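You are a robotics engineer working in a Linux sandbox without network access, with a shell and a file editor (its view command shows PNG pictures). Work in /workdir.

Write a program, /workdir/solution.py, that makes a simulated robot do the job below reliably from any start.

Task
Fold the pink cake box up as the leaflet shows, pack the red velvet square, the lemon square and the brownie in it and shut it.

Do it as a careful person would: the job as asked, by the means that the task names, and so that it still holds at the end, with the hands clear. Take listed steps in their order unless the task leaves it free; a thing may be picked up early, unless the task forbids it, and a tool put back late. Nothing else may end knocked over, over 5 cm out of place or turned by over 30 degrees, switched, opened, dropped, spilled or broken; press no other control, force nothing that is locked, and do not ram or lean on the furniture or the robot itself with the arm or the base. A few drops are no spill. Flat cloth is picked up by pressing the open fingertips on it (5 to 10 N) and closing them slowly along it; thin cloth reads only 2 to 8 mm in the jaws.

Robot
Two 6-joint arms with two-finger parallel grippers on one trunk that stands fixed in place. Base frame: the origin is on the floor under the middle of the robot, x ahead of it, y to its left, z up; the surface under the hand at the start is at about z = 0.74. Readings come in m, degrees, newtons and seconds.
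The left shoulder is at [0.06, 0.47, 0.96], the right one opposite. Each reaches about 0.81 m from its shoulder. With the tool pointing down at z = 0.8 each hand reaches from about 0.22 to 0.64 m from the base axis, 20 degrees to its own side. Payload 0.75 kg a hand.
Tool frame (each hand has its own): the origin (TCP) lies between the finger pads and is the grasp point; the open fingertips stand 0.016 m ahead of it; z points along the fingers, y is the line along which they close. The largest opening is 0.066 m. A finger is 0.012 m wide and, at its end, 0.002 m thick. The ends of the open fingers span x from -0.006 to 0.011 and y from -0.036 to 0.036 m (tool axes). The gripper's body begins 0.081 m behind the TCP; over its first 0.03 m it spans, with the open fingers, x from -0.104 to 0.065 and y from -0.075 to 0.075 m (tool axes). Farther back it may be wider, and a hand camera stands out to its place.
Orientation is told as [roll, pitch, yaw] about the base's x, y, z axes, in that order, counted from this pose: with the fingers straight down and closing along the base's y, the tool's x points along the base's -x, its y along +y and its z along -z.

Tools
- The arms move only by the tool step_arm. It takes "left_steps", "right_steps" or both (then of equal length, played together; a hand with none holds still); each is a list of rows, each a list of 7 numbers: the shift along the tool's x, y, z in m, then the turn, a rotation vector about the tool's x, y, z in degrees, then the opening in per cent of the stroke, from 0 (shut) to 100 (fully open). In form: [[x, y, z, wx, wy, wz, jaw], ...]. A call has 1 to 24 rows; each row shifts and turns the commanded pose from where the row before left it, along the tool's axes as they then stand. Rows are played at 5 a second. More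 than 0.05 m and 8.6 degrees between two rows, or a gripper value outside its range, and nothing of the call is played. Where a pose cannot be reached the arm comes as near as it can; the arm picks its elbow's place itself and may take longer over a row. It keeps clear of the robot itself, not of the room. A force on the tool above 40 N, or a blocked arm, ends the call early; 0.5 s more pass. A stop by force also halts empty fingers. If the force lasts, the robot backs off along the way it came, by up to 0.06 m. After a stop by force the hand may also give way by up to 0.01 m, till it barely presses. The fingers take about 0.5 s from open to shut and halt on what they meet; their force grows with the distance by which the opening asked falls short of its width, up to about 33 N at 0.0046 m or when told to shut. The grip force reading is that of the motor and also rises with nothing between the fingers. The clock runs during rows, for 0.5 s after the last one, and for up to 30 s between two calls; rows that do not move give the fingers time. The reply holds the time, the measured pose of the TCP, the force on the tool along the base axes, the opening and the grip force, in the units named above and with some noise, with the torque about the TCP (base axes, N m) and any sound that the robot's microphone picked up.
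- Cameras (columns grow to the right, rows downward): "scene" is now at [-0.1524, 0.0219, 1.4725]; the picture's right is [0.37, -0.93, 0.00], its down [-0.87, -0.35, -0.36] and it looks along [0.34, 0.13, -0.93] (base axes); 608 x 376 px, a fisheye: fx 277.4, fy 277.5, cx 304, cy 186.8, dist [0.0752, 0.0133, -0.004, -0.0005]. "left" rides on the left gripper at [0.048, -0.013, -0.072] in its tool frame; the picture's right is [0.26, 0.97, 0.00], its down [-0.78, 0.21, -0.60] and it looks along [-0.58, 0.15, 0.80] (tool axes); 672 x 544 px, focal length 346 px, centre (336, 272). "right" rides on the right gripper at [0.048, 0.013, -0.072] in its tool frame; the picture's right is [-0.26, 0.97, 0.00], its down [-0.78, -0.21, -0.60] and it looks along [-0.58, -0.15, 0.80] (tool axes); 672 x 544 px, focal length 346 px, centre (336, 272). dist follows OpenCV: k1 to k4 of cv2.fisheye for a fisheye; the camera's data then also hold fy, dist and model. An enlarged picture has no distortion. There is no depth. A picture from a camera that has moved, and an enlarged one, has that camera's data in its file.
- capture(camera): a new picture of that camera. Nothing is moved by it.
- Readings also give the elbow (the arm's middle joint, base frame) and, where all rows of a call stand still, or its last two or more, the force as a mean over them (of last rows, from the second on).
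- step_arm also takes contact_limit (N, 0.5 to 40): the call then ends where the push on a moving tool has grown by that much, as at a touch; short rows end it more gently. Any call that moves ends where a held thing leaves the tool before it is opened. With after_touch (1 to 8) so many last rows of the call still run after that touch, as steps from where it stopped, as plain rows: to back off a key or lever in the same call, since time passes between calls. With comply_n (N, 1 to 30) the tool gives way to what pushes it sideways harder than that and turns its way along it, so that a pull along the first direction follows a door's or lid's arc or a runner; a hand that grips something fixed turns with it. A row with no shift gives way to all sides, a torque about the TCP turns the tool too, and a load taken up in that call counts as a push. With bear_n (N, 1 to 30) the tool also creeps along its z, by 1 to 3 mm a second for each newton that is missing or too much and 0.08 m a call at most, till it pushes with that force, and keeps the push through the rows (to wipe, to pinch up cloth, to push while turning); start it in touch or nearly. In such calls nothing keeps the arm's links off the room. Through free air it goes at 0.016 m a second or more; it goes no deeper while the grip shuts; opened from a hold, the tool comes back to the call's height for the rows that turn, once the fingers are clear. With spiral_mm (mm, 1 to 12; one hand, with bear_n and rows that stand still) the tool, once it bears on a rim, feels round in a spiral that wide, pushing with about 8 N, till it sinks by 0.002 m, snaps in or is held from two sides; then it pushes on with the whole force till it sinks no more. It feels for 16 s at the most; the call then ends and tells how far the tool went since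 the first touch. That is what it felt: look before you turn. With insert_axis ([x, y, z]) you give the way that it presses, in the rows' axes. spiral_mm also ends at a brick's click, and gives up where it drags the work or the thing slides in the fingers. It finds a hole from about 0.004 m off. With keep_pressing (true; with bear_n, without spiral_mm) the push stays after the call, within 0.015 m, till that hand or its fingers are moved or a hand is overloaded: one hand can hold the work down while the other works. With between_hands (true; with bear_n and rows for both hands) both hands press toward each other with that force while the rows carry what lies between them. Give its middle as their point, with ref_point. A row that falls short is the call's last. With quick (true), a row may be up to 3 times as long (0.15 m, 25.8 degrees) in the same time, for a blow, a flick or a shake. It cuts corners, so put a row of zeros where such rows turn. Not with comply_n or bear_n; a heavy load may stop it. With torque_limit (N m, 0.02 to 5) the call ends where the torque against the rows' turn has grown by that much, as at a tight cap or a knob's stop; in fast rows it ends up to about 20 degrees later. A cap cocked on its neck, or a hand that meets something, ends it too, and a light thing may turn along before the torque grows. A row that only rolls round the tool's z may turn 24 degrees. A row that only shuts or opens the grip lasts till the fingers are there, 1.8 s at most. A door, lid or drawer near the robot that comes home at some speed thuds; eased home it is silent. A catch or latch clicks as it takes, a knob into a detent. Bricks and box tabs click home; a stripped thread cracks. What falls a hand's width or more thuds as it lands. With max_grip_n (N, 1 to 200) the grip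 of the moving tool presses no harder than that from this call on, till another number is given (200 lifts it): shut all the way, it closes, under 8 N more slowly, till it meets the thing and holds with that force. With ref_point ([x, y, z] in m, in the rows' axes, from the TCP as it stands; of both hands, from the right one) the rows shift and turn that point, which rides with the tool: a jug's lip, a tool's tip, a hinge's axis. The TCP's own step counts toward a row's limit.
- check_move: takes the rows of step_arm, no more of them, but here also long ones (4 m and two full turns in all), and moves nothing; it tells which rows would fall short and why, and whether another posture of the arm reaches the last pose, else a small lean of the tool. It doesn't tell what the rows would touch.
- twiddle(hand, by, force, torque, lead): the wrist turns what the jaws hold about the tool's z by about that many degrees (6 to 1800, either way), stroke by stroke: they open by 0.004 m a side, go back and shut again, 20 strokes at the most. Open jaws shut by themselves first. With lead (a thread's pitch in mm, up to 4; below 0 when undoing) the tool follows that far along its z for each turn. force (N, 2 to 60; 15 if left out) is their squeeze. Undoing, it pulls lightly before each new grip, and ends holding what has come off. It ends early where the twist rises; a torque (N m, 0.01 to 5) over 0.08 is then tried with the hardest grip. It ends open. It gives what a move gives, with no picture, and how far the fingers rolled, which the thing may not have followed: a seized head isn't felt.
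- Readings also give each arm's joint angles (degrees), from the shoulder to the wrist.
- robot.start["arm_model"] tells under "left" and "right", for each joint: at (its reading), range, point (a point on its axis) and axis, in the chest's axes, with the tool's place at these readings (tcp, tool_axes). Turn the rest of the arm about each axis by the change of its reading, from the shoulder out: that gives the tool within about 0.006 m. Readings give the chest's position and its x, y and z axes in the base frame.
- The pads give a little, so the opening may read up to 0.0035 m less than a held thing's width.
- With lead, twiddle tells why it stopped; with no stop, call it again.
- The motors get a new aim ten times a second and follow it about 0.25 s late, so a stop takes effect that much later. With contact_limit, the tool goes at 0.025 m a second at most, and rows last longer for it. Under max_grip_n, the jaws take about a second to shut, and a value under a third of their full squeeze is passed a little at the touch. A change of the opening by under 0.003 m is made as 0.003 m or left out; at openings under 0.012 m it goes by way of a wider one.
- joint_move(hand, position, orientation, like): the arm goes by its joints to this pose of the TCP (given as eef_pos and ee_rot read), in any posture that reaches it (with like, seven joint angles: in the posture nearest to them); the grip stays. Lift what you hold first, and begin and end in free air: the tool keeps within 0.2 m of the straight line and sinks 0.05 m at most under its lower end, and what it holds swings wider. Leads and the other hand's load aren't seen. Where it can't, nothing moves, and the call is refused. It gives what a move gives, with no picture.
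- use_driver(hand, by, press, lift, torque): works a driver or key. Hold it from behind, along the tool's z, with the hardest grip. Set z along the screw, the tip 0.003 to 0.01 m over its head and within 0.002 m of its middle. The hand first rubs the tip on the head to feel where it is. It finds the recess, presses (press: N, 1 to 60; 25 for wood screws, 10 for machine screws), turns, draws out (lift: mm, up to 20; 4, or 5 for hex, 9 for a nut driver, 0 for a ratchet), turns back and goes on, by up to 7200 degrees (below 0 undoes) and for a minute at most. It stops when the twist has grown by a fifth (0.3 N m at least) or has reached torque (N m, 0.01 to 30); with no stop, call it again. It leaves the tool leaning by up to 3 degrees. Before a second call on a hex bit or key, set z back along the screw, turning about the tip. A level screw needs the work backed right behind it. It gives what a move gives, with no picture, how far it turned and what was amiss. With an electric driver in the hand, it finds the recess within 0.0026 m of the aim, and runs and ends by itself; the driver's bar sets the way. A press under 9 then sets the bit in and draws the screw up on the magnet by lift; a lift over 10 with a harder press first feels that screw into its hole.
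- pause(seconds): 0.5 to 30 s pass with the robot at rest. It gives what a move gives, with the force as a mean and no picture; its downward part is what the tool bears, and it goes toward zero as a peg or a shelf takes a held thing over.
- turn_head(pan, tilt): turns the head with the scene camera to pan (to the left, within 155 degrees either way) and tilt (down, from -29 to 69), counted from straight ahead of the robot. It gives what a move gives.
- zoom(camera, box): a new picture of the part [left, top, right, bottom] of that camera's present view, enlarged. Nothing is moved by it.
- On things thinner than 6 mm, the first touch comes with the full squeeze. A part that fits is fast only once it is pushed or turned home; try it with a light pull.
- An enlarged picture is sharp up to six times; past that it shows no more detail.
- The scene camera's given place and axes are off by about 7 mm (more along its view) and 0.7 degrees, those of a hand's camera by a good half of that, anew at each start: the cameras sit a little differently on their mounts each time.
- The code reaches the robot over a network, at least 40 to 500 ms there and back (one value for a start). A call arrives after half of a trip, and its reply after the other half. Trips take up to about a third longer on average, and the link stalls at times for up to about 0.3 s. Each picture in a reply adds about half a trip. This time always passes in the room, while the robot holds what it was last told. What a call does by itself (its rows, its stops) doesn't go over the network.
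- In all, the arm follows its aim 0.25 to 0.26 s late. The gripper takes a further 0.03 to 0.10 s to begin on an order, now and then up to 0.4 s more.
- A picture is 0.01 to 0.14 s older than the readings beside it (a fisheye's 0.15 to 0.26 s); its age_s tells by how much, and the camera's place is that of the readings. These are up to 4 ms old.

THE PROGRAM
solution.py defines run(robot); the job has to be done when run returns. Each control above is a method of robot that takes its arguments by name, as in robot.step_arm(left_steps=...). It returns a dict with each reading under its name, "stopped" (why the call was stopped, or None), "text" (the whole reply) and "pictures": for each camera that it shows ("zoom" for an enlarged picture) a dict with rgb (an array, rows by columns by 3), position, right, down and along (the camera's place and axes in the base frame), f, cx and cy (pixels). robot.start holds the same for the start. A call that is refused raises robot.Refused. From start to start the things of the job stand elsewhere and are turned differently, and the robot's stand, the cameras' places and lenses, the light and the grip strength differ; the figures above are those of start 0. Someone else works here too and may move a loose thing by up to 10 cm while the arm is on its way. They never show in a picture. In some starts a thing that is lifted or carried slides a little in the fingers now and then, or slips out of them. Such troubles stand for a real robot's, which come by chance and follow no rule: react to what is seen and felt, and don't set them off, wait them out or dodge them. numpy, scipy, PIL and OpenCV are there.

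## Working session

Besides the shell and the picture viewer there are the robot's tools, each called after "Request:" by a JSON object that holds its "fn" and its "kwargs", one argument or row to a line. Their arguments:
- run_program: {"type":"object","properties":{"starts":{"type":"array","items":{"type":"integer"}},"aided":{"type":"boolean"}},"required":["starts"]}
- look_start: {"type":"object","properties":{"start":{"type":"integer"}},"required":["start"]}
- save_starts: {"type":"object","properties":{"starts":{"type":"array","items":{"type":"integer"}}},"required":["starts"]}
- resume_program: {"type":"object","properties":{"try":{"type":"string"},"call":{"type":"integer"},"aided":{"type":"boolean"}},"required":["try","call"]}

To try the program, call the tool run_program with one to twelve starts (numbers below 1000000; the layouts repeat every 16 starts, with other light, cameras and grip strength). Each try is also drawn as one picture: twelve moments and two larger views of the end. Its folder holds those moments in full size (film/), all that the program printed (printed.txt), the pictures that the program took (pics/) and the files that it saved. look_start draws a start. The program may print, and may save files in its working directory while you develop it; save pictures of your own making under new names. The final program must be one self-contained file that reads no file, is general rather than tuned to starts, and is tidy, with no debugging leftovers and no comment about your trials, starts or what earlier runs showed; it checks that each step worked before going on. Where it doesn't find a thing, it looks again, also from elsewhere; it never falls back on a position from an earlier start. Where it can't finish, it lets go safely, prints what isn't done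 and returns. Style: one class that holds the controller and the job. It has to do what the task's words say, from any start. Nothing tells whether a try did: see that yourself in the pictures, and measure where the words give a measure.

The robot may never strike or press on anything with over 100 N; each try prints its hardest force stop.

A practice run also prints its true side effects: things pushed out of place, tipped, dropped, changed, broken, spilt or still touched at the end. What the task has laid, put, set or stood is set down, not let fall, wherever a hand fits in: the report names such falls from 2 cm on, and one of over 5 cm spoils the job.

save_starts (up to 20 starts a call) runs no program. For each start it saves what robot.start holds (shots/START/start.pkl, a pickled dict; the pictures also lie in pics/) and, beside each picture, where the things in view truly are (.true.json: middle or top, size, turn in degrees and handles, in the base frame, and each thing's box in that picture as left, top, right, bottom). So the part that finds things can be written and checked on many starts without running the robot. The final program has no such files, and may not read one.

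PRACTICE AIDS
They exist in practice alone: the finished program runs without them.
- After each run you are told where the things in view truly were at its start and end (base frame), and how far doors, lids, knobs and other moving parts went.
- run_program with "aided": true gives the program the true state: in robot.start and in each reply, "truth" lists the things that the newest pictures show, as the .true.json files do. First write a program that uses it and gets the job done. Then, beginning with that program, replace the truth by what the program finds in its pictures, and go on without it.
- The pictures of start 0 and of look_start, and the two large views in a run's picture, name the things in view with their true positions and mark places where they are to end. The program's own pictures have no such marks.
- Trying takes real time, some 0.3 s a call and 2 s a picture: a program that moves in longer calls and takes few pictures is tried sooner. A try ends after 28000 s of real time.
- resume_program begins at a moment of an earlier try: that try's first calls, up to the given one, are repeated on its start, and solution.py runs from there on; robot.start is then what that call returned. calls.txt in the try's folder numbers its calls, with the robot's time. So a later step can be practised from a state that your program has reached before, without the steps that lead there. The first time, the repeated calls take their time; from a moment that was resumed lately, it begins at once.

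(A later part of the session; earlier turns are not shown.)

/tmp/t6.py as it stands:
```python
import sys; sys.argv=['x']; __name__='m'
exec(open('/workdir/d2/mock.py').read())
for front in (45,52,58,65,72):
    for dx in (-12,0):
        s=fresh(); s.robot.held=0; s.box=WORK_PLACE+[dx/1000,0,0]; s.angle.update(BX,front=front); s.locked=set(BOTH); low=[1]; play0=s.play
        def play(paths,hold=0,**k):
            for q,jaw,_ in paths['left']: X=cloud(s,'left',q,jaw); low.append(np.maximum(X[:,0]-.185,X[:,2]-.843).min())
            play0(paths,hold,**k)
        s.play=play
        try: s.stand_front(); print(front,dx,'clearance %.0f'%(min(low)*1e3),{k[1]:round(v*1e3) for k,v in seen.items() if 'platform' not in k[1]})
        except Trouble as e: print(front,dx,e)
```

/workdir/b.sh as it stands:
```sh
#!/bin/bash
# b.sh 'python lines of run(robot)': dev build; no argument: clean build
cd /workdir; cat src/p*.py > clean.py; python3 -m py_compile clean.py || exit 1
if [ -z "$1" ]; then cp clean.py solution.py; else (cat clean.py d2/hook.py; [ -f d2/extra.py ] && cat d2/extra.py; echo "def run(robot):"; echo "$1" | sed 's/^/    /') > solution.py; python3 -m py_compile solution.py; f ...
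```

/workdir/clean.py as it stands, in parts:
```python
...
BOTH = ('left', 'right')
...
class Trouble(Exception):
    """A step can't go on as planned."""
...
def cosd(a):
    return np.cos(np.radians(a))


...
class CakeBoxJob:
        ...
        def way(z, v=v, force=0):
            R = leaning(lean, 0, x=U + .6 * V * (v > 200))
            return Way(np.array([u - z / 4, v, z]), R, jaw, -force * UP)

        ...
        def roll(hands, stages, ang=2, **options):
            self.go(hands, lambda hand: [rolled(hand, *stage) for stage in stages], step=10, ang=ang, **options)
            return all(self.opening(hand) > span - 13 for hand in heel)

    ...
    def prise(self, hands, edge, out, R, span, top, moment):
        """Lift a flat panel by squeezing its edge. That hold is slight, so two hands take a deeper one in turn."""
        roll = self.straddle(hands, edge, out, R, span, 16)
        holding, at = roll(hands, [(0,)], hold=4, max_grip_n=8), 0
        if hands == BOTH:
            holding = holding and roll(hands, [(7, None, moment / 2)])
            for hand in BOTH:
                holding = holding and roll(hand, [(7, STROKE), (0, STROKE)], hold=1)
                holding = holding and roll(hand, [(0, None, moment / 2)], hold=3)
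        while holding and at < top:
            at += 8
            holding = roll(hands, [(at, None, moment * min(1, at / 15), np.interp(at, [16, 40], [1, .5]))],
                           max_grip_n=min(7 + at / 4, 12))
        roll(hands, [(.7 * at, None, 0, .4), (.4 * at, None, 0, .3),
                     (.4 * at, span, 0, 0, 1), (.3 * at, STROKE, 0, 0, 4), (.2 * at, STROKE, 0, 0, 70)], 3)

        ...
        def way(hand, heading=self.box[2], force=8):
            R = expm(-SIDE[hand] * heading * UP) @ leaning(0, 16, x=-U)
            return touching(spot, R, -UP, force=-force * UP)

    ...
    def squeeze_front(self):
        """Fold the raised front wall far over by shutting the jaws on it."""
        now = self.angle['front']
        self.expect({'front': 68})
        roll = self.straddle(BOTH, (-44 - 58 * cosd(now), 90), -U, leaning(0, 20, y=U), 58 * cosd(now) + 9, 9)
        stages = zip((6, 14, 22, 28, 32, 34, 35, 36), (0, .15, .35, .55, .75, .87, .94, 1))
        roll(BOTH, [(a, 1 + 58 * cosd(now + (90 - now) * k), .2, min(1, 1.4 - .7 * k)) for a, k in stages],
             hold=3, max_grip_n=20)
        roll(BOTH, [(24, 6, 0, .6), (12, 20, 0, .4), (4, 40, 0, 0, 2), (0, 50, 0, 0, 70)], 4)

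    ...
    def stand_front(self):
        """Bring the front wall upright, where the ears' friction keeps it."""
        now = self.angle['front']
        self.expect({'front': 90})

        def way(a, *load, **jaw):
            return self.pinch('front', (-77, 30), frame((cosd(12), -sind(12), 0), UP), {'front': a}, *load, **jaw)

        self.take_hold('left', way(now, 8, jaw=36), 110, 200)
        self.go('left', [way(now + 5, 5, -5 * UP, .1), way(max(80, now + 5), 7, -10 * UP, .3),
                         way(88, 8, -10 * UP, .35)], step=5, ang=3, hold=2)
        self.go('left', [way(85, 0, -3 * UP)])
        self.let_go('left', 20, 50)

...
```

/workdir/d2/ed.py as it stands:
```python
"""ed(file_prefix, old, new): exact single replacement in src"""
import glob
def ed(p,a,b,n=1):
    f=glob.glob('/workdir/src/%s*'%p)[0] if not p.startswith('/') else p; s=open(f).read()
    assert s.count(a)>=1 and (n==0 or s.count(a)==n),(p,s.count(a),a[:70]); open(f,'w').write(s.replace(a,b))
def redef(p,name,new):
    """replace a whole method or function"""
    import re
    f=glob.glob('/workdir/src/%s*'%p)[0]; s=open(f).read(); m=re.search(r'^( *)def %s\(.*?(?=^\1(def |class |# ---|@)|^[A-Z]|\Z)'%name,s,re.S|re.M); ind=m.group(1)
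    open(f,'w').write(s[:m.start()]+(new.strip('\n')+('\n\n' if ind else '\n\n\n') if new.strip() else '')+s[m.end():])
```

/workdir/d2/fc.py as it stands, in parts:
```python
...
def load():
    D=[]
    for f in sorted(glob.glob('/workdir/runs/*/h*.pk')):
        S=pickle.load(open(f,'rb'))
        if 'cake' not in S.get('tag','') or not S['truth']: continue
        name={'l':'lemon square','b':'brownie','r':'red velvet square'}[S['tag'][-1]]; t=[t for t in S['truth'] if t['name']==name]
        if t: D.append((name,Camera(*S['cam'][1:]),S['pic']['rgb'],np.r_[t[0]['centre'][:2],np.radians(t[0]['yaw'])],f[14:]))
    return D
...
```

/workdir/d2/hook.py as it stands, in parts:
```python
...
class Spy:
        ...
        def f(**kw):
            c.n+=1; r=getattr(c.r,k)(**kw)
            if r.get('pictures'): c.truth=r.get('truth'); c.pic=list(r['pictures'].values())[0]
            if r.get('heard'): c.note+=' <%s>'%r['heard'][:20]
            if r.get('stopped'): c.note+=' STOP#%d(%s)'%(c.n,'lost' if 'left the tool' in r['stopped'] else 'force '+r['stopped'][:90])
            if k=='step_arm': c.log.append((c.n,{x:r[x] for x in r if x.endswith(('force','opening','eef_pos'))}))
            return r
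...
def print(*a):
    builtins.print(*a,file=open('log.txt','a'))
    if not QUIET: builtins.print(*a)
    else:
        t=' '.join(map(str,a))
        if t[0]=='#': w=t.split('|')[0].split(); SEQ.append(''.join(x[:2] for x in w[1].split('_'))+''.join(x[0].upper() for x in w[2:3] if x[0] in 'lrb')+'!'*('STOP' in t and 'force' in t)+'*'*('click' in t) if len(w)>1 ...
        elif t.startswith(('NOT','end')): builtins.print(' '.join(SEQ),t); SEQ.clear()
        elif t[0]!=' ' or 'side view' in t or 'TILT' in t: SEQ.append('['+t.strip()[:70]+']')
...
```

```bash
cd /workdir && python3 - <<'E'
exec(open('d2/ed.py').read())
ed('p4','''        """Bring the front wall upright, where the ears' friction keeps it."""
        now = self.angle['front']
''','''        """Bring the front wall upright, where the ears' friction keeps it."""
        # The hand leans less than the wall does, to stay clear of the robot's platform.
        now = np.clip(64, self.angle['front'], self.angle['front'] + 14)
''')
ed('p4',"way(now, 8, jaw=36), 110, 200)","way(now, 8, jaw=50), 110, 200)")
E
python3 /tmp/t6.py; cat > /tmp/t7.py <<'E'
import pickle,glob,re,numpy as np,sys
for d in sorted(glob.glob('/workdir/runs/%s_start*'%sys.argv[1])):
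    L=dict(pickle.load(open(d+'/log.pk','rb'))); prev=0; out=[]
    for l in open(d+'/log.txt'):
        m=re.match(r'#(\d+) (\w+)',l)
        if not m: continue
        n=int(m[1]); F=[(np.linalg.norm(r[h+'_ft_force']),n-k,h[0],np.round(r[h+'_ft_force']).astype(int).tolist()) for k,r in L.items() if prev<k<=n for h in('left','right')]; prev=n
        if F and max(F)[0]>float(sys.argv[2]): f=max(F); out.append('%s %d@-%d%s%s'%(m[2][:9],f[0],f[1],f[2],str(f[3]).replace(' ','')))
    print(d[-3:],'; '.join(out))
E
python3 /tmp/t7.py 142 29
```

```text
45 -12 clearance -0 {}
45 0 clearance 8 {}
52 -12 clearance 9 {}
52 0 clearance 18 {}
58 -12 clearance 9 {}
58 0 clearance 18 {}
65 -12 clearance 11 {}
65 0 clearance 20 {}
72 -12 clearance 26 {}
72 0 clearance 36 {}
t44 prise_fro 32@-8l[-16,10,26]; prise_win 36@-5r[-8,-23,28]; prise_win 35@-5r[-6,-23,27]; prise_win 35@-5r[-5,-23,26]; prise_sid 31@-4r[-6,-19,24]
t45 prise_fro 35@-6l[-20,11,28]; prise_sid 29@-6r[-4,-16,24]; prise_sid 30@-5l[-3,18,24]
t46 prise_fro 35@-8l[-18,11,28]
t47 prise_fro 32@-7l[-19,5,26]; prise_win 33@-4r[-7,-21,25]; prise_win 33@-3r[-9,-23,22]; slide_bla 29@-4l[-19,10,21]
t48 prise_fro 32@-8r[-16,-11,26]; prise_win 31@-3r[-7,-20,24]; prise_win 30@-4r[-6,-19,23]
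t49 prise_win 31@-3r[-8,-20,22]; prise_win 31@-3r[-8,-20,23]; prise_win 31@-4r[-4,-19,25]
t50 prise_fro 30@-6l[-17,8,24]; prise_win 33@-5r[-8,-20,26]; prise_win 33@-6r[-8,-20,26]; prise_win 32@-3r[-9,-22,23]
t51 prise_fro 34@-8r[-18,-10,27]; prise_win 33@-4r[-9,-20,25]; prise_win 35@-3r[-11,-22,25]; prise_sid 32@-5l[-3,18,27]
```

```bash
cd /workdir && cat > /tmp/t8.py <<'E'
import pickle,glob,re,numpy as np,sys
for d in sorted(glob.glob('/workdir/runs/1[134][0238]_start*')):
    if not glob.glob(d+'/log.txt') or not glob.glob(d+'/log.pk'): continue
    L=dict(pickle.load(open(d+'/log.pk','rb'))); prev=0; pl=''
    for l in open(d+'/log.txt'):
        m=re.match(r'#(\d+) (\w+)',l)
        if not m: continue
        n=int(m[1])
        if m[2]=='squeeze_front':
            K=[k for k in L if prev<k<=n]; k=min(K,key=lambda k:L[k]['left_opening']+L[k]['right_opening']); r=L[k]; b=L[k-1]
            print(d[14:].replace('_start','/'),'STOP' if 'STOP' in l else '',re.search(r'F\d+\S*',pl+' F0')[0],'->',re.search(r'F\d+\S*',l+' F0')[0],*['%s%s o%.0f z%.0f'%(h[0],str(np.round(r[h+'_ft_force']).astype(int).tolist()).replace(' ',''),r[h+'_opening']*1e3,r[h+'_eef_pos'][2]*1e3-740) for h in('left','right')])
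        prev=n; pl=l
E
python3 /tmp/t8.py; grep -h "STOP#[0-9]*(force" runs/1[1-4]*/log.txt | cut -c1-110
```

```text
110/12  F27? -> F65? l[-18,7,18] o2 z26 r[-17,-8,17] o2 z11
110/14  F0 -> F64 l[-18,7,19] o2 z32 r[-12,-5,20] o2 z24
110/16 STOP F0 -> F41? l[14,-8,-4] o44 z32 r[5,1,7] o37 z38
110/16  F0 -> F66? l[-15,6,18] o2 z19 r[-9,-1,19] o2 z19
110/19  F26? -> F65? l[-16,6,20] o2 z22 r[-18,-7,20] o2 z30
110/2  F25 -> F64 l[-14,4,19] o2 z28 r[-17,-6,20] o2 z25
110/21 STOP F25? -> F54 l[13,-10,-1] o11 z27 r[14,9,-6] o37 z34
110/21  F0 -> F64 l[-12,2,18] o2 z21 r[-14,-1,20] o2 z26
110/27  F25? -> F65? l[-18,8,21] o2 z16 r[-17,-7,18] o2 z25
110/7  F24? -> F64 l[-18,7,21] o2 z24 r[-21,-8,21] o2 z18
118/17  F20? -> F64 l[-15,7,16] o2 z16 r[-17,-10,15] o2 z16
118/20  F24 -> F65 l[-13,7,14] o2 z23 r[-17,-9,15] o2 z24
118/22  F24? -> F64? l[-18,11,16] o2 z24 r[-16,-10,14] o2 z24
118/24  F0 -> F65? l[-14,10,15] o2 z18 r[-15,-9,15] o2 z16
118/25  F21 -> F65 l[-18,11,16] o2 z26 r[-14,-8,18] o2 z17
118/26  F22? -> F65 l[-18,12,15] o2 z26 r[-16,-10,15] o2 z24
118/29  F23 -> F64 l[-20,12,16] o2 z20 r[-14,-8,16] o2 z14
118/31  F23? -> F65 l[-11,5,14] o2 z22 r[-18,-11,16] o2 z20
133/32  F21? -> F65? l[-17,10,13] o2 z19 r[-15,-9,15] o2 z18
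133/33  F0 -> F64 l[-16,8,12] o3 z16 r[-14,-8,16] o2 z16
#129 prise_front STOP#123(force stopped in row 5 (left hand): the force on the tool passed its limit at 40 N (
#153 prise_front STOP#147(force stopped in row 3 (right hand): the force on the tool passed its limit at 40 N 
#176 squeeze_front STOP#170(force stopped in row 20 (left hand): the force on the tool passed its limit at 40 
#151 squeeze_front STOP#145(force stopped in row 17 (right hand): the force on the tool passed its limit at 40
#122 prise_front STOP#116(force stopped in row 3 (right hand): the force on the tool passed its limit at 40 N 
#162 squeeze_front STOP#156(force stopped in row 20 (right hand): the force on the tool passed its limit at 40
#128 prise_front STOP#122(force stopped in row 2 (right hand): the force on the tool passed its limit at 40 N Traceback (most recent call last):
  File "/tmp/t8.py", line 10, in <module>
    K=[k for k in L if prev<k<=n]; k=min(K,key=lambda k:L[k]['left_opening']+L[k]['right_opening']); r=L[k]; b=L[k-1]
                                                                                                               ~^^^^^
KeyError: 128
```

```bash
cd /workdir && python3 - <<'E'
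exec(open('d2/ed.py').read())
ed('p4','''        holding, at = roll(hands, [(0,)], hold=4, max_grip_n=8), 0
        if hands == BOTH:
''','''        holding, at, share = roll(hands, [(0,)], hold=4, max_grip_n=8), 0, 1
        if hands == BOTH:
            share = .8
''')
ed('p4',"np.interp(at, [16, 40], [1, .5]))],","np.interp(at, [16, 40], [share, .5]))],")
ed('p4','''        stages = zip((6, 14, 22, 28, 32, 34, 35, 36), (0, .15, .35, .55, .75, .87, .94, 1))
        roll(BOTH, [(a, 1 + 58 * cosd(now + (90 - now) * k), .2, min(1, 1.4 - .7 * k)) for a, k in stages],
             hold=3, max_grip_n=20)
''','''        stages = [(a, 1 + 58 * cosd(now + (90 - now) * k), .2, min(1, 1.4 - .7 * k))
                  for a, k in zip((6, 14, 22, 28, 32, 34, 35, 36), (0, .15, .35, .55, .75, .87, .94, 1))]
        for part, hold in ((stages[:4], 0), (stages[4:5], 1), (stages[5:], 3)):
            roll(BOTH, part, hold=hold, max_grip_n=20)
            if max(map(self.opening, BOTH)) > part[-1][1] + 15:
                raise Trouble('the front wall does not give')
''')
E
python3 d2/mock.py prise_front squeeze_front stand_front pack_cake; ./b.sh "global QUIET; QUIET=True; s=begin(robot); play(s)"
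```

```text
rows 812
```

Request:
{"fn": "run_program", "kwargs": {
  "starts": [101,106,109,111,114,43],
  "aided": true
}}

```text
start 101: the program ran to its end; ended at 1410 s after 645 calls; force stops 0; side effects: none; picture: runs/149_start101/film.png
truly, at the start (base frame, m): pink cake box middle [0.335, 0.01, 0.741], turned -100.0 degrees; red velvet square middle [0.286, 0.252, 0.755], turned 4.0 degrees; pink cake box inside top [0.339, 0.009, 0.743], turned -100.0 degrees; lemon square middle [0.524, 0.233, 0.754], turned 53.0 degrees; brownie middle [0.48, -0.317, 0.752], turned -157.0 degrees; pink cake box right outer wall middle [0.312, -0.126, 0.741], turned to -0.0 degrees (shut 90.0, open 0.0); pink cake box right back ear middle [0.384, -0.124, 0.741], turned to 0.0 degrees (shut 90.0, open 0.0); pink cake box right wall top middle [0.306, -0.157, 0.741], turned to -0.0 degrees (shut 90.0, open 0.0); pink cake box left inner wall middle [0.37, 0.208, 0.741], turned to -0.0 degrees (shut 90.0, open 0.0); pink cake box left wall top middle [0.364, 0.177, 0.741], turned to -0.0 degrees (shut 90.0, open 0.0); pink cake box right front ear middle [0.244, -0.1, 0.741], turned to -0.0 degrees (shut 90.0, open 0.0); pink cake box back wall middle [0.407, -0.003, 0.741], turned to -0.0 degrees (shut 90.0, open 0.0); pink cake box left outer wall middle [0.359, 0.145, 0.741], turned to -0.0 degrees (shut 90.0, open 0.0); pink cake box right inner wall middle [0.301, -0.188, 0.741], turned to 0.0 degrees (shut 90.0, open 0.0); pink cake box right lid wing middle [0.457, -0.131, 0.741], turned to 0.0 degrees (shut 90.0, open 0.0); pink cake box front wall middle [0.264, 0.022, 0.741], turned to -0.0 degrees (shut 90.0, open 0.0)
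truly, at the end (base frame, m): pink cake box middle [0.355, 0.01, 0.741], turned -91.0 degrees; butter cube middle [0.315, -0.433, 0.757], turned -85.0 degrees; butter plate middle [0.315, -0.46, 0.744], turned -90.0 degrees; butter cube middle [0.315, -0.487, 0.757], turned -94.0 degrees; creaming paddle middle [0.445, -0.46, 0.786], turned 0.0 degrees; push pop lid middle [0.43, 0.473, 0.754], turned -90.0 degrees; swirl-topped sponge middle [0.437, 0.572, 0.766], turned -90.0 degrees; pink cake box left wall top middle [0.357, 0.115, 0.8], turned to 82.2 degrees (shut 90.0, open 0.0); pink cake box left outer wall middle [0.357, 0.118, 0.771], turned to 89.6 degrees (shut 90.0, open 0.0); pink cake box left front ear middle [0.331, 0.115, 0.769], turned to 89.3 degrees (shut 90.0, open 0.0); pink cake box left inner wall middle [0.357, 0.111, 0.772], turned to 97.1 degrees (shut 90.0, open 0.0); pink cake box left lid wing middle [0.358, 0.105, 0.777], turned to 93.9 degrees (shut 90.0, open 0.0); pink cake box right wall top middle [0.353, -0.095, 0.8], turned to 88.0 degrees (shut 90.0, open 0.0); pink cake box right outer wall middle [0.353, -0.099, 0.771], turned to 89.5 degrees (shut 90.0, open 0.0); pink cake box right front ear middle [0.327, -0.095, 0.769], turned to 89.3 degrees (shut 90.0, open 0.0); pink cake box right inner wall middle [0.353, -0.091, 0.772], turned to 91.3 degrees (shut 90.0, open 0.0)
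truly, parts that move: pink cake box right outer wall turns from 90 (shut) to 0 (open) degrees: -0 at the start, -0.1 to 90.6 on the way, 89.5 at the end; pink cake box right back ear turns from 90 (shut) to 0 (open) degrees: 0 at the start, -23.7 to 134.1 on the way, 89.3 at the end; pink cake box right wall top turns from 90 (shut) to 0 (open) degrees: -0 at the start, -1.4 to 105.1 on the way, 88 at the end; pink cake box left inner wall turns from 90 (shut) to 0 (open) degrees: -0 at the start, -0 to 117.1 on the way, 97.1 at the end; pink cake box left wall top turns from 90 (shut) to 0 (open) degrees: -0 at the start, -1.3 to 105.9 on the way, 82.2 at the end; pink cake box right front ear turns from 90 (shut) to 0 (open) degrees: -0 at the start, -0.8 to 131.3 on the way, 89.3 at the end; pink cake box back wall turns from 90 (shut) to 0 (open) degrees: -0 at the start, -0 to 94.7 on the way, 68.1 at the end; pink cake box left outer wall turns from 90 (shut) to 0 (open) degrees: -0 at the start, -0.1 to 90.6 on the way, 89.6 at the end
b pacaL pacaB pacaR slbl prfr [squeeze_front: the front wall does not give] sqfr slbl sqfr slbl prwi slbl prwi slbl roba slbl foeaL foeaR prsiR lisiR rosiR* prsiL prsiL lisiL rosiL* stfr fofl shbo fowi shbo pacaL pacaB spca [pack_cake: the red velvet square was not between the fingers] pacaR pacaR gacaL sqwiL sqwiR stba shli [side view: lid 89 flap 87 (91.3)] prwa [side view: lid 72 flap 96 (70.4)] prli [side view: lid 90 flap 87 (91.3)] end #645 sim 1410s real 1747s cpu 54s

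start 106: the program ran to its end; ended at 1320 s after 636 calls; force stops 0; side effects: none; picture: runs/149_start106/film.png
truly, at the start (base frame, m): pink cake box middle [0.303, 0.033, 0.741], turned -88.0 degrees; red velvet square middle [0.379, 0.292, 0.755], turned -137.0 degrees; pink cake box inside top [0.307, 0.033, 0.743], turned -88.0 degrees; lemon square middle [0.563, 0.298, 0.754], turned 59.0 degrees; brownie middle [0.319, -0.297, 0.752], turned 73.0 degrees; pink cake box right back ear middle [0.379, -0.088, 0.741], turned to 0.0 degrees (shut 90.0, open 0.0); pink cake box right outer wall middle [0.308, -0.104, 0.741], turned to -0.0 degrees (shut 90.0, open 0.0); pink cake box right wall top middle [0.309, -0.137, 0.741], turned to -0.0 degrees (shut 90.0, open 0.0); pink cake box back wall middle [0.376, 0.036, 0.741], turned to -0.0 degrees (shut 90.0, open 0.0); pink cake box right lid wing middle [0.451, -0.08, 0.741], turned to 0.0 degrees (shut 90.0, open 0.0); pink cake box right inner wall middle [0.31, -0.168, 0.741], turned to 0.0 degrees (shut 90.0, open 0.0); pink cake box right front ear middle [0.236, -0.093, 0.741], turned to -0.0 degrees (shut 90.0, open 0.0); pink cake box lid middle [0.448, 0.038, 0.741], turned to -0.0 degrees (shut 90.0, open 0.0); pink cake box left back ear middle [0.371, 0.159, 0.741], turned to 0.0 degrees (shut 90.0, open 0.0); pink cake box front wall middle [0.231, 0.031, 0.741], turned to -0.0 degrees (shut 90.0, open 0.0); pink cake box left wall top middle [0.298, 0.203, 0.741], turned to -0.0 degrees (shut 90.0, open 0.0)
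truly, at the end (base frame, m): pink cake box middle [0.354, 0.006, 0.741], turned -91.0 degrees; butter cube middle [0.315, -0.433, 0.757], turned -85.0 degrees; butter plate middle [0.315, -0.46, 0.744], turned -90.0 degrees; butter cube middle [0.315, -0.487, 0.757], turned -94.0 degrees; creaming paddle middle [0.445, -0.46, 0.786], turned 0.0 degrees; push pop lid middle [0.43, 0.473, 0.754], turned -90.0 degrees; swirl-topped sponge middle [0.437, 0.572, 0.766], turned -90.0 degrees; pink cake box left wall top middle [0.355, 0.111, 0.8], turned to 83.0 degrees (shut 90.0, open 0.0); pink cake box left outer wall middle [0.355, 0.114, 0.771], turned to 89.6 degrees (shut 90.0, open 0.0); pink cake box right wall top middle [0.352, -0.1, 0.8], turned to 82.6 degrees (shut 90.0, open 0.0); pink cake box left front ear middle [0.33, 0.111, 0.769], turned to 89.3 degrees (shut 90.0, open 0.0); pink cake box left inner wall middle [0.355, 0.107, 0.772], turned to 96.3 degrees (shut 90.0, open 0.0); pink cake box left lid wing middle [0.357, 0.102, 0.777], turned to 91.1 degrees (shut 90.0, open 0.0); pink cake box right outer wall middle [0.352, -0.103, 0.771], turned to 89.6 degrees (shut 90.0, open 0.0); pink cake box right front ear middle [0.327, -0.099, 0.769], turned to 89.3 degrees (shut 90.0, open 0.0); pink cake box right inner wall middle [0.352, -0.096, 0.772], turned to 96.6 degrees (shut 90.0, open 0.0)
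truly, parts that move: pink cake box right back ear turns from 90 (shut) to 0 (open) degrees: 0 at the start, -22.3 to 138 on the way, 89.4 at the end; pink cake box right outer wall turns from 90 (shut) to 0 (open) degrees: -0 at the start, -0.1 to 90.6 on the way, 89.6 at the end; pink cake box right wall top turns from 90 (shut) to 0 (open) degrees: -0 at the start, -1.5 to 106.6 on the way, 82.6 at the end; pink cake box back wall turns from 90 (shut) to 0 (open) degrees: -0 at the start, -0 to 95.9 on the way, 66.7 at the end; pink cake box right lid wing turns from 90 (shut) to 0 (open) degrees: 0 at the start, -10.2 to 172 on the way, 90.3 at the end; pink cake box right inner wall turns from 90 (shut) to 0 (open) degrees: 0 at the start, 0 to 113.8 on the way, 96.6 at the end; pink cake box right front ear turns from 90 (shut) to 0 (open) degrees: -0 at the start, -2.3 to 132 on the way, 89.3 at the end; pink cake box lid turns from 90 (shut) to 0 (open) degrees: -0 at the start, -0.3 to 91.5 on the way, 91.1 at the end
b pacaB pacaR slbl prfr sqfr slbl prwi slbl prwi slbl roba slbl foeaL foeaR prsiR slbl lisiR rosiR* prsiL prsiL lisiL rosiL* shbo stfr fofl shbo fowi shbo pacaL pacaB spca pacaR gacaL gacaB sqwiL sqwiR stba shli [side view: lid 71 flap 106 (68.9)] prli [side view: lid 88 flap 90 (91.1)] end #636 sim 1320s real 1657s cpu 49s

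start 109: the program ran to its end; ended at 1399 s after 640 calls; force stops 1, the hardest at 40 N; side effects: none; picture: runs/149_start109/film.png
truly, at the start (base frame, m): pink cake box middle [0.347, 0.011, 0.741], turned -114.0 degrees; red velvet square middle [0.294, 0.311, 0.755], turned -76.0 degrees; pink cake box inside top [0.35, 0.009, 0.743], turned -114.0 degrees; lemon square middle [0.469, 0.316, 0.754], turned 116.0 degrees; brownie middle [0.552, -0.286, 0.752], turned 126.0 degrees; pink cake box right back ear middle [0.361, -0.131, 0.741], turned to 0.0 degrees (shut 90.0, open 0.0); pink cake box right outer wall middle [0.291, -0.115, 0.741], turned to -0.0 degrees (shut 90.0, open 0.0); pink cake box right wall top middle [0.278, -0.144, 0.741], turned to -0.0 degrees (shut 90.0, open 0.0); pink cake box right inner wall middle [0.265, -0.173, 0.741], turned to 0.0 degrees (shut 90.0, open 0.0); pink cake box right lid wing middle [0.43, -0.155, 0.741], turned to 0.0 degrees (shut 90.0, open 0.0); pink cake box right front ear middle [0.231, -0.073, 0.741], turned to -0.0 degrees (shut 90.0, open 0.0); pink cake box back wall middle [0.413, -0.019, 0.741], turned to -0.0 degrees (shut 90.0, open 0.0); pink cake box left inner wall middle [0.429, 0.195, 0.741], turned to -0.0 degrees (shut 90.0, open 0.0); pink cake box lid middle [0.479, -0.048, 0.741], turned to -0.0 degrees (shut 90.0, open 0.0); pink cake box front wall middle [0.28, 0.041, 0.741], turned to -0.0 degrees (shut 90.0, open 0.0); pink cake box left wall top middle [0.416, 0.166, 0.741], turned to -0.0 degrees (shut 90.0, open 0.0)
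truly, at the end (base frame, m): pink cake box middle [0.368, -0.002, 0.741], turned -90.0 degrees; butter cube middle [0.315, -0.433, 0.757], turned -85.0 degrees; butter plate middle [0.315, -0.46, 0.744], turned -90.0 degrees; butter cube middle [0.315, -0.487, 0.757], turned -94.0 degrees; creaming paddle middle [0.445, -0.46, 0.786], turned 0.0 degrees; push pop lid middle [0.43, 0.473, 0.754], turned -90.0 degrees; swirl-topped sponge middle [0.437, 0.572, 0.766], turned -90.0 degrees; pink cake box left wall top middle [0.367, 0.103, 0.8], turned to 85.0 degrees (shut 90.0, open 0.0); pink cake box right wall top middle [0.369, -0.108, 0.8], turned to 88.0 degrees (shut 90.0, open 0.0); pink cake box left outer wall middle [0.367, 0.106, 0.771], turned to 89.5 degrees (shut 90.0, open 0.0); pink cake box left front ear middle [0.342, 0.102, 0.769], turned to 89.3 degrees (shut 90.0, open 0.0); pink cake box right outer wall middle [0.369, -0.111, 0.771], turned to 89.5 degrees (shut 90.0, open 0.0); pink cake box right front ear middle [0.343, -0.108, 0.769], turned to 89.3 degrees (shut 90.0, open 0.0); pink cake box left inner wall middle [0.367, 0.099, 0.772], turned to 94.3 degrees (shut 90.0, open 0.0); pink cake box right inner wall middle [0.369, -0.104, 0.772], turned to 91.2 degrees (shut 90.0, open 0.0); pink cake box left lid wing middle [0.369, 0.093, 0.777], turned to 93.5 degrees (shut 90.0, open 0.0)
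truly, parts that move: pink cake box right back ear turns from 90 (shut) to 0 (open) degrees: 0 at the start, -21.2 to 136.3 on the way, 89.3 at the end; pink cake box right outer wall turns from 90 (shut) to 0 (open) degrees: -0 at the start, -0.1 to 90.6 on the way, 89.5 at the end; pink cake box right wall top turns from 90 (shut) to 0 (open) degrees: -0 at the start, -1.5 to 105.9 on the way, 88 at the end; pink cake box right inner wall turns from 90 (shut) to 0 (open) degrees: 0 at the start, 0 to 114.7 on the way, 91.2 at the end; pink cake box right lid wing turns from 90 (shut) to 0 (open) degrees: 0 at the start, -12.1 to 172 on the way, 93.3 at the end; pink cake box right front ear turns from 90 (shut) to 0 (open) degrees: -0 at the start, -0.4 to 129.3 on the way, 89.3 at the end; pink cake box back wall turns from 90 (shut) to 0 (open) degrees: -0 at the start, -0 to 95.7 on the way, 67.2 at the end; pink cake box left inner wall turns from 90 (shut) to 0 (open) degrees: -0 at the start, -0 to 114.9 on the way, 94.3 at the end
b pacaL pacaB pacaR slbl [prise_front: the arm was stopped: stopped in row 3 (left hand): the fo] prfr! prfr sqfr slbl prwi slbl prwi slbl roba slbl foeaL foeaR prsiR lisiR rosiR* prsiL prsiL prsiL prsiL prsiL lisiL rosiL* shbo stfr fofl shbo fowi pacaL pacaB spca pacaR gacaL gacaB sqwiL sqwiR stba shli [side view: lid 89 flap 88 (91.5)] prwa [side view: lid 90 flap 87 (91.4)] prli [side view: lid 90 flap 87 (91.5)] end #640 sim 1399s real 1739s cpu 56s

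start 111: the program ran to its end; ended at 1325 s after 608 calls; force stops 0; side effects: none; picture: runs/149_start111/film.png
truly, at the start (base frame, m): pink cake box middle [0.35, 0.075, 0.741], turned -103.0 degrees; red velvet square middle [0.542, 0.236, 0.755], turned -141.0 degrees; pink cake box inside top [0.354, 0.075, 0.743], turned -103.0 degrees; lemon square middle [0.487, 0.317, 0.754], turned -159.0 degrees; brownie middle [0.299, -0.285, 0.752], turned 21.0 degrees; pink cake box left inner wall middle [0.394, 0.272, 0.741], turned to -0.0 degrees (shut 90.0, open 0.0); pink cake box right outer wall middle [0.319, -0.059, 0.741], turned to -0.0 degrees (shut 90.0, open 0.0); pink cake box left wall top middle [0.387, 0.241, 0.741], turned to -0.0 degrees (shut 90.0, open 0.0); pink cake box right back ear middle [0.392, -0.061, 0.741], turned to 0.0 degrees (shut 90.0, open 0.0); pink cake box right wall top middle [0.312, -0.09, 0.741], turned to -0.0 degrees (shut 90.0, open 0.0); pink cake box left outer wall middle [0.38, 0.21, 0.741], turned to -0.0 degrees (shut 90.0, open 0.0); pink cake box left front ear middle [0.307, 0.212, 0.741], turned to -0.0 degrees (shut 90.0, open 0.0); pink cake box right inner wall middle [0.305, -0.121, 0.741], turned to 0.0 degrees (shut 90.0, open 0.0); pink cake box right front ear middle [0.253, -0.03, 0.741], turned to -0.0 degrees (shut 90.0, open 0.0); pink cake box back wall middle [0.421, 0.059, 0.741], turned to -0.0 degrees (shut 90.0, open 0.0); pink cake box right lid wing middle [0.464, -0.071, 0.741], turned to 0.0 degrees (shut 90.0, open 0.0)
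truly, at the end (base frame, m): pink cake box middle [0.349, 0.006, 0.741], turned -91.0 degrees; butter cube middle [0.315, -0.433, 0.757], turned -85.0 degrees; butter plate middle [0.315, -0.46, 0.744], turned -90.0 degrees; butter cube middle [0.315, -0.487, 0.757], turned -94.0 degrees; creaming paddle middle [0.445, -0.46, 0.786], turned 0.0 degrees; push pop lid middle [0.43, 0.473, 0.754], turned -90.0 degrees; swirl-topped sponge middle [0.437, 0.572, 0.766], turned -90.0 degrees; pink cake box left wall top middle [0.352, 0.111, 0.799], turned to 90.6 degrees (shut 90.0, open 0.0); pink cake box left outer wall middle [0.352, 0.115, 0.771], turned to 89.5 degrees (shut 90.0, open 0.0); pink cake box left front ear middle [0.326, 0.112, 0.769], turned to 89.3 degrees (shut 90.0, open 0.0); pink cake box left inner wall middle [0.352, 0.108, 0.771], turned to 88.7 degrees (shut 90.0, open 0.0); pink cake box right wall top middle [0.347, -0.099, 0.8], turned to 88.9 degrees (shut 90.0, open 0.0); pink cake box left lid wing middle [0.353, 0.103, 0.777], turned to 89.0 degrees (shut 90.0, open 0.0); pink cake box right outer wall middle [0.347, -0.102, 0.771], turned to 89.5 degrees (shut 90.0, open 0.0); pink cake box right front ear middle [0.322, -0.098, 0.769], turned to 89.3 degrees (shut 90.0, open 0.0); pink cake box right inner wall middle [0.347, -0.095, 0.771], turned to 90.4 degrees (shut 90.0, open 0.0)
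truly, parts that move: pink cake box left inner wall turns from 90 (shut) to 0 (open) degrees: -0 at the start, -0.1 to 114.1 on the way, 88.7 at the end; pink cake box right outer wall turns from 90 (shut) to 0 (open) degrees: -0 at the start, -0.1 to 90.6 on the way, 89.5 at the end; pink cake box left wall top turns from 90 (shut) to 0 (open) degrees: -0 at the start, -1.5 to 105.6 on the way, 90.6 at the end; pink cake box right back ear turns from 90 (shut) to 0 (open) degrees: 0 at the start, -25.3 to 137.2 on the way, 89.3 at the end; pink cake box right wall top turns from 90 (shut) to 0 (open) degrees: -0 at the start, -1.5 to 105.3 on the way, 88.9 at the end; pink cake box left outer wall turns from 90 (shut) to 0 (open) degrees: -0 at the start, -0.1 to 90.6 on the way, 89.5 at the end; pink cake box left front ear turns from 90 (shut) to 0 (open) degrees: -0 at the start, -0 to 141.9 on the way, 89.3 at the end; pink cake box right inner wall turns from 90 (shut) to 0 (open) degrees: 0 at the start, 0 to 113.8 on the way, 90.4 at the end
b pacaL pacaB slbl prfr sqfr slbl prwi slbl prwi roba slbl foeaL foeaR prsiR prsiR slbl lisiR rosiR* prsiL prsiL lisiL rosiL* shbo stfr fofl shbo fowi pacaL pacaB spca pacaR gacaL gacaB sqwiL sqwiR stba shli [side view: lid 89 flap 90 (91.2)] prwa [side view: lid 75 flap 105 (72.9)] prli [side view: lid 90 flap 84 (91.3)] end #608 sim 1324s real 1665s cpu 52s

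start 114: the program ran to its end; ended at 1331 s after 624 calls; force stops 0; side effects: none; picture: runs/149_start114/film.png
truly, at the start (base frame, m): pink cake box middle [0.331, 0.067, 0.741], turned -70.0 degrees; red velvet square middle [0.415, 0.312, 0.755], turned -31.0 degrees; pink cake box inside top [0.335, 0.068, 0.743], turned -70.0 degrees; lemon square middle [0.556, 0.323, 0.754], turned -55.0 degrees; brownie middle [0.433, -0.281, 0.752], turned 74.0 degrees; pink cake box left back ear middle [0.356, 0.207, 0.741], turned to 0.0 degrees (shut 90.0, open 0.0); pink cake box left lid wing middle [0.427, 0.226, 0.741], turned to 0.0 degrees (shut 90.0, open 0.0); pink cake box left outer wall middle [0.285, 0.196, 0.741], turned to -0.0 degrees (shut 90.0, open 0.0); pink cake box left wall top middle [0.274, 0.227, 0.741], turned to -0.0 degrees (shut 90.0, open 0.0); pink cake box left inner wall middle [0.263, 0.256, 0.741], turned to -0.0 degrees (shut 90.0, open 0.0); pink cake box right front ear middle [0.306, -0.074, 0.741], turned to -0.0 degrees (shut 90.0, open 0.0); pink cake box right outer wall middle [0.377, -0.063, 0.741], turned to -0.0 degrees (shut 90.0, open 0.0); pink cake box right wall top middle [0.388, -0.093, 0.741], turned to -0.0 degrees (shut 90.0, open 0.0); pink cake box back wall middle [0.4, 0.091, 0.741], turned to -0.0 degrees (shut 90.0, open 0.0); pink cake box lid middle [0.467, 0.116, 0.741], turned to -0.0 degrees (shut 90.0, open 0.0); pink cake box right inner wall middle [0.399, -0.123, 0.741], turned to -0.0 degrees (shut 90.0, open 0.0)
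truly, at the end (base frame, m): pink cake box middle [0.363, 0.0, 0.741], turned -89.0 degrees; butter cube middle [0.315, -0.433, 0.757], turned -85.0 degrees; butter plate middle [0.315, -0.46, 0.744], turned -90.0 degrees; butter cube middle [0.315, -0.487, 0.757], turned -94.0 degrees; creaming paddle middle [0.445, -0.46, 0.786], turned 0.0 degrees; push pop lid middle [0.43, 0.473, 0.754], turned -90.0 degrees; swirl-topped sponge middle [0.437, 0.572, 0.766], turned -90.0 degrees; pink cake box left wall top middle [0.362, 0.105, 0.8], turned to 88.6 degrees (shut 90.0, open 0.0); pink cake box left outer wall middle [0.362, 0.109, 0.771], turned to 89.5 degrees (shut 90.0, open 0.0); pink cake box left front ear middle [0.337, 0.105, 0.769], turned to 89.3 degrees (shut 90.0, open 0.0); pink cake box right wall top middle [0.365, -0.105, 0.799], turned to 91.8 degrees (shut 90.0, open 0.0); pink cake box left inner wall middle [0.362, 0.101, 0.771], turned to 90.7 degrees (shut 90.0, open 0.0); pink cake box left lid wing middle [0.364, 0.096, 0.777], turned to 93.1 degrees (shut 90.0, open 0.0); pink cake box right outer wall middle [0.365, -0.108, 0.771], turned to 89.5 degrees (shut 90.0, open 0.0); pink cake box right front ear middle [0.339, -0.105, 0.769], turned to 89.3 degrees (shut 90.0, open 0.0); pink cake box right inner wall middle [0.365, -0.101, 0.771], turned to 87.5 degrees (shut 90.0, open 0.0)
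truly, parts that move: pink cake box left back ear turns from 90 (shut) to 0 (open) degrees: 0 at the start, -24.8 to 133.5 on the way, 89.3 at the end; pink cake box left lid wing turns from 90 (shut) to 0 (open) degrees: 0 at the start, 0 to 172 on the way, 93.1 at the end; pink cake box left outer wall turns from 90 (shut) to 0 (open) degrees: -0 at the start, -0.1 to 90.6 on the way, 89.5 at the end; pink cake box left wall top turns from 90 (shut) to 0 (open) degrees: -0 at the start, -1.6 to 105.5 on the way, 88.6 at the end; pink cake box left inner wall turns from 90 (shut) to 0 (open) degrees: -0 at the start, -0 to 115 on the way, 90.7 at the end; pink cake box right front ear turns from 90 (shut) to 0 (open) degrees: -0 at the start, -0.2 to 129.7 on the way, 89.3 at the end; pink cake box right outer wall turns from 90 (shut) to 0 (open) degrees: -0 at the start, -0.1 to 90.6 on the way, 89.5 at the end; pink cake box right wall top turns from 90 (shut) to 0 (open) degrees: -0 at the start, -0.7 to 104.8 on the way, 91.8 at the end
b pacaB pacaR slbl prfr sqfr slbl prwi prwi slbl prwi roba slbl foeaL foeaR prsiR lisiR rosiR* prsiL prsiL lisiL rosiL* shbo stfr fofl shbo fowi shbo pacaL pacaB spca pacaR gacaL gacaB sqwiL sqwiR stba shli [side view: lid 89 flap 90 (91.5)] prwa [side view: lid 90 flap 86 (91.4)] prli [side view: lid 89 flap 87 (91.5)] end #624 sim 1330s real 1649s cpu 51s

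start 43: the program ran to its end; ended at 1413 s after 672 calls; force stops 1, the hardest at 40 N; side effects: none; picture: runs/149_start43/film.png
truly, at the start (base frame, m): pink cake box middle [0.319, -0.016, 0.741], turned -82.0 degrees; red velvet square middle [0.329, 0.267, 0.755], turned -53.0 degrees; pink cake box inside top [0.323, -0.016, 0.743], turned -82.0 degrees; lemon square middle [0.465, 0.267, 0.754], turned 84.0 degrees; brownie middle [0.424, -0.316, 0.752], turned -95.0 degrees; pink cake box right outer wall middle [0.338, -0.152, 0.741], turned to -0.0 degrees (shut 90.0, open 0.0); pink cake box right back ear middle [0.407, -0.129, 0.741], turned to 0.0 degrees (shut 90.0, open 0.0); pink cake box right wall top middle [0.343, -0.184, 0.741], turned to -0.0 degrees (shut 90.0, open 0.0); pink cake box right front ear middle [0.266, -0.149, 0.741], turned to -0.0 degrees (shut 90.0, open 0.0); pink cake box right inner wall middle [0.347, -0.216, 0.741], turned to 0.0 degrees (shut 90.0, open 0.0); pink cake box back wall middle [0.392, -0.006, 0.741], turned to -0.0 degrees (shut 90.0, open 0.0); pink cake box front wall middle [0.247, -0.026, 0.741], turned to -0.0 degrees (shut 90.0, open 0.0); pink cake box left wall top middle [0.296, 0.152, 0.741], turned to -0.0 degrees (shut 90.0, open 0.0); pink cake box left outer wall middle [0.3, 0.12, 0.741], turned to -0.0 degrees (shut 90.0, open 0.0); pink cake box left inner wall middle [0.291, 0.183, 0.741], turned to -0.0 degrees (shut 90.0, open 0.0); pink cake box right lid wing middle [0.478, -0.113, 0.741], turned to 0.0 degrees (shut 90.0, open 0.0)
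truly, at the end (base frame, m): pink cake box middle [0.348, 0.001, 0.741], turned -87.0 degrees; push pop lid middle [0.38, 0.423, 0.754], turned -90.0 degrees; butter cube middle [0.265, -0.483, 0.757], turned -85.0 degrees; push pop lid middle [0.47, 0.423, 0.754], turned -90.0 degrees; creaming paddle middle [0.395, -0.51, 0.786], turned 0.0 degrees; swirl-topped sponge middle [0.387, 0.522, 0.766], turned -90.0 degrees; butter plate middle [0.265, -0.51, 0.744], turned -90.0 degrees; butter cube middle [0.265, -0.537, 0.757], turned -94.0 degrees; flat-topped sponge middle [0.463, 0.522, 0.761], turned -90.0 degrees; sponge board middle [0.425, 0.56, 0.744], turned -90.0 degrees; flat-topped sponge middle [0.387, 0.598, 0.761], turned -90.0 degrees; pink cake box left wall top middle [0.344, 0.106, 0.799], turned to 91.6 degrees (shut 90.0, open 0.0); pink cake box right wall top middle [0.353, -0.104, 0.8], turned to 90.1 degrees (shut 90.0, open 0.0); swirl-topped sponge middle [0.463, 0.598, 0.766], turned -90.0 degrees; pink cake box left outer wall middle [0.343, 0.109, 0.771], turned to 89.5 degrees (shut 90.0, open 0.0); pink cake box right outer wall middle [0.353, -0.107, 0.771], turned to 89.5 degrees (shut 90.0, open 0.0)
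truly, parts that move: pink cake box right outer wall turns from 90 (shut) to 0 (open) degrees: -0 at the start, -0.5 to 90.6 on the way, 89.5 at the end; pink cake box right back ear turns from 90 (shut) to 0 (open) degrees: 0 at the start, -23.7 to 134.1 on the way, 89.3 at the end; pink cake box right wall top turns from 90 (shut) to 0 (open) degrees: -0 at the start, -3.7 to 105.9 on the way, 90.1 at the end; pink cake box right front ear turns from 90 (shut) to 0 (open) degrees: -0 at the start, -0.8 to 126.7 on the way, 89.3 at the end; pink cake box right inner wall turns from 90 (shut) to 0 (open) degrees: 0 at the start, 0 to 118.1 on the way, 89.2 at the end; pink cake box back wall turns from 90 (shut) to 0 (open) degrees: -0 at the start, -0 to 93.5 on the way, 67.6 at the end; pink cake box front wall turns from 90 (shut) to 0 (open) degrees: -0 at the start, -0 to 121.6 on the way, 90.6 at the end; pink cake box left wall top turns from 90 (shut) to 0 (open) degrees: -0 at the start, -1.6 to 106.4 on the way, 91.6 at the end
b pacaL pacaB pacaR slbl [prise_front: the arm was stopped: stopped in row 2 (left hand): the fo] prfr! prfr sqfr slbl prwi slbl prwi slbl roba slbl foeaL foeaR prsiR prsiR slbl lisiR rosiR* prsiL lisiL rosiL* shbo stfr fofl shbo fowi pacaL [pack_cake: the brownie was not between the fingers] pacaB pacaB spca pacaR gacaL gacaB sqwiL sqwiR stba shli [side view: lid 88 flap 90 (90.6)] prwa [side view: lid 89 flap 87 (90.5)] prli [side view: lid 90 flap 87 (91.5)] end #672 sim 1412s real 1752s cpu 57s
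```

```bash
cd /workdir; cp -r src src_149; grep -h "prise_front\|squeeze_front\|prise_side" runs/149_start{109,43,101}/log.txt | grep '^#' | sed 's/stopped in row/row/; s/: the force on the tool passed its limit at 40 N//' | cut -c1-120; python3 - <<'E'
import pickle,re,numpy as np
for st in (109,43,111):
    d='/workdir/runs/149_start%d'%st; L=dict(pickle.load(open(d+'/log.pk','rb'))); prev=0
    for l in open(d+'/log.txt'):
        m=re.match(r'#(\d+) (\w+)',l)
        if not m: continue
        n=int(m[1])
        if m[2]=='prise_front':
            print(st)
            for k in [k for k in L if prev<k<=n][-17:-2]:
                r=L[k]
                if max(np.linalg.norm(r[h+'_ft_force']) for h in('left','right'))>17: print('  ',k,*['%s%s=%.0f o%.0f'%(h[0],str(np.round(r[h+'_ft_force']).astype(int).tolist()).replace(' ',''),np.linalg.norm(r[h+'_ft_force']),r[h+'_opening']*1e3) for h in('left','right')])
            break
        prev=n
E
```

```text
#130 prise_front STOP#124(force row 3 (left hand) (the readings) |  | 2,4,-4 
#152 prise_front | F23 | 12,3,-3 
#165 squeeze_front | F65 | 25,2,-2 
#288 prise_side r | Ri4(8) | -1,13,2 
#332 prise_side l | Rt93(84) | 1,2,1 
#344 prise_side l | Rbe82? | 1,-2,1 
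#356 prise_side l | Rfe78(89) | 1,-6,1 
#371 prise_side l | Lw5? Li9 | -1,-19,1 
#385 prise_side l | Li11 | -6,-32,-0 
#135 prise_front STOP#129(force row 2 (left hand) (the readings) |  | 4,-1,1 
#157 prise_front | F23? | 13,0,1 
#170 squeeze_front | F65? | 27,2,0 
#296 prise_side r | Ri6 | -4,18,-1 
#311 prise_side r | Rfe63? | -2,27,-1 
#369 prise_side l | Li7 | 1,-18,-1 
#136 prise_front | F23? | 9,3,-1 
#148 squeeze_front | F26 | 28,-1,-3 
#170 squeeze_front | F65 | 13,-1,-2 
#301 prise_side r | Ri4(8) | -2,19,0 
#350 prise_side l | Li5(8) Rt97(84) | 3,-5,1 
#365 prise_side l | Li11(15) Rfe78(89) | 1,-14,1 
109
   121 l[-9,1,16]=19 o63 r[-2,4,19]=20 o63
   122 l[-12,2,21]=24 o57 r[-5,0,17]=18 o62
   123 l[-16,3,22]=27 o56 r[-7,1,17]=19 o62
43
   126 l[-8,0,18]=20 o63 r[-3,3,17]=18 o63
   127 l[-8,1,22]=24 o57 r[3,14,6]=16 o56
   128 l[-14,0,19]=23 o56 r[-13,-2,20]=24 o56
111
   106 l[-9,2,19]=21 o63 r[-10,-4,21]=24 o63
   107 l[-11,2,21]=23 o57 r[-6,1,25]=25 o62
   108 l[-16,3,21]=26 o56 r[-10,-2,21]=23 o62
   109 l[8,-8,8]=15 o66 r[-9,-3,22]=24 o62
   110 l[5,-7,10]=13 o62 r[-9,-2,23]=25 o62
   113 l[-14,8,20]=26 o60 r[-11,-5,19]=22 o59
   114 l[-11,4,18]=22 o59 r[-13,-5,18]=23 o57
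   115 l[-14,4,18]=23 o56 r[-16,-5,18]=25 o55
   116 l[-16,6,18]=25 o54 r[-16,-7,19]=25 o54
   117 l[-17,9,18]=26 o54 r[-15,-8,17]=24 o54
   118 l[-16,8,18]=25 o54 r[-14,-7,18]=24 o54
```

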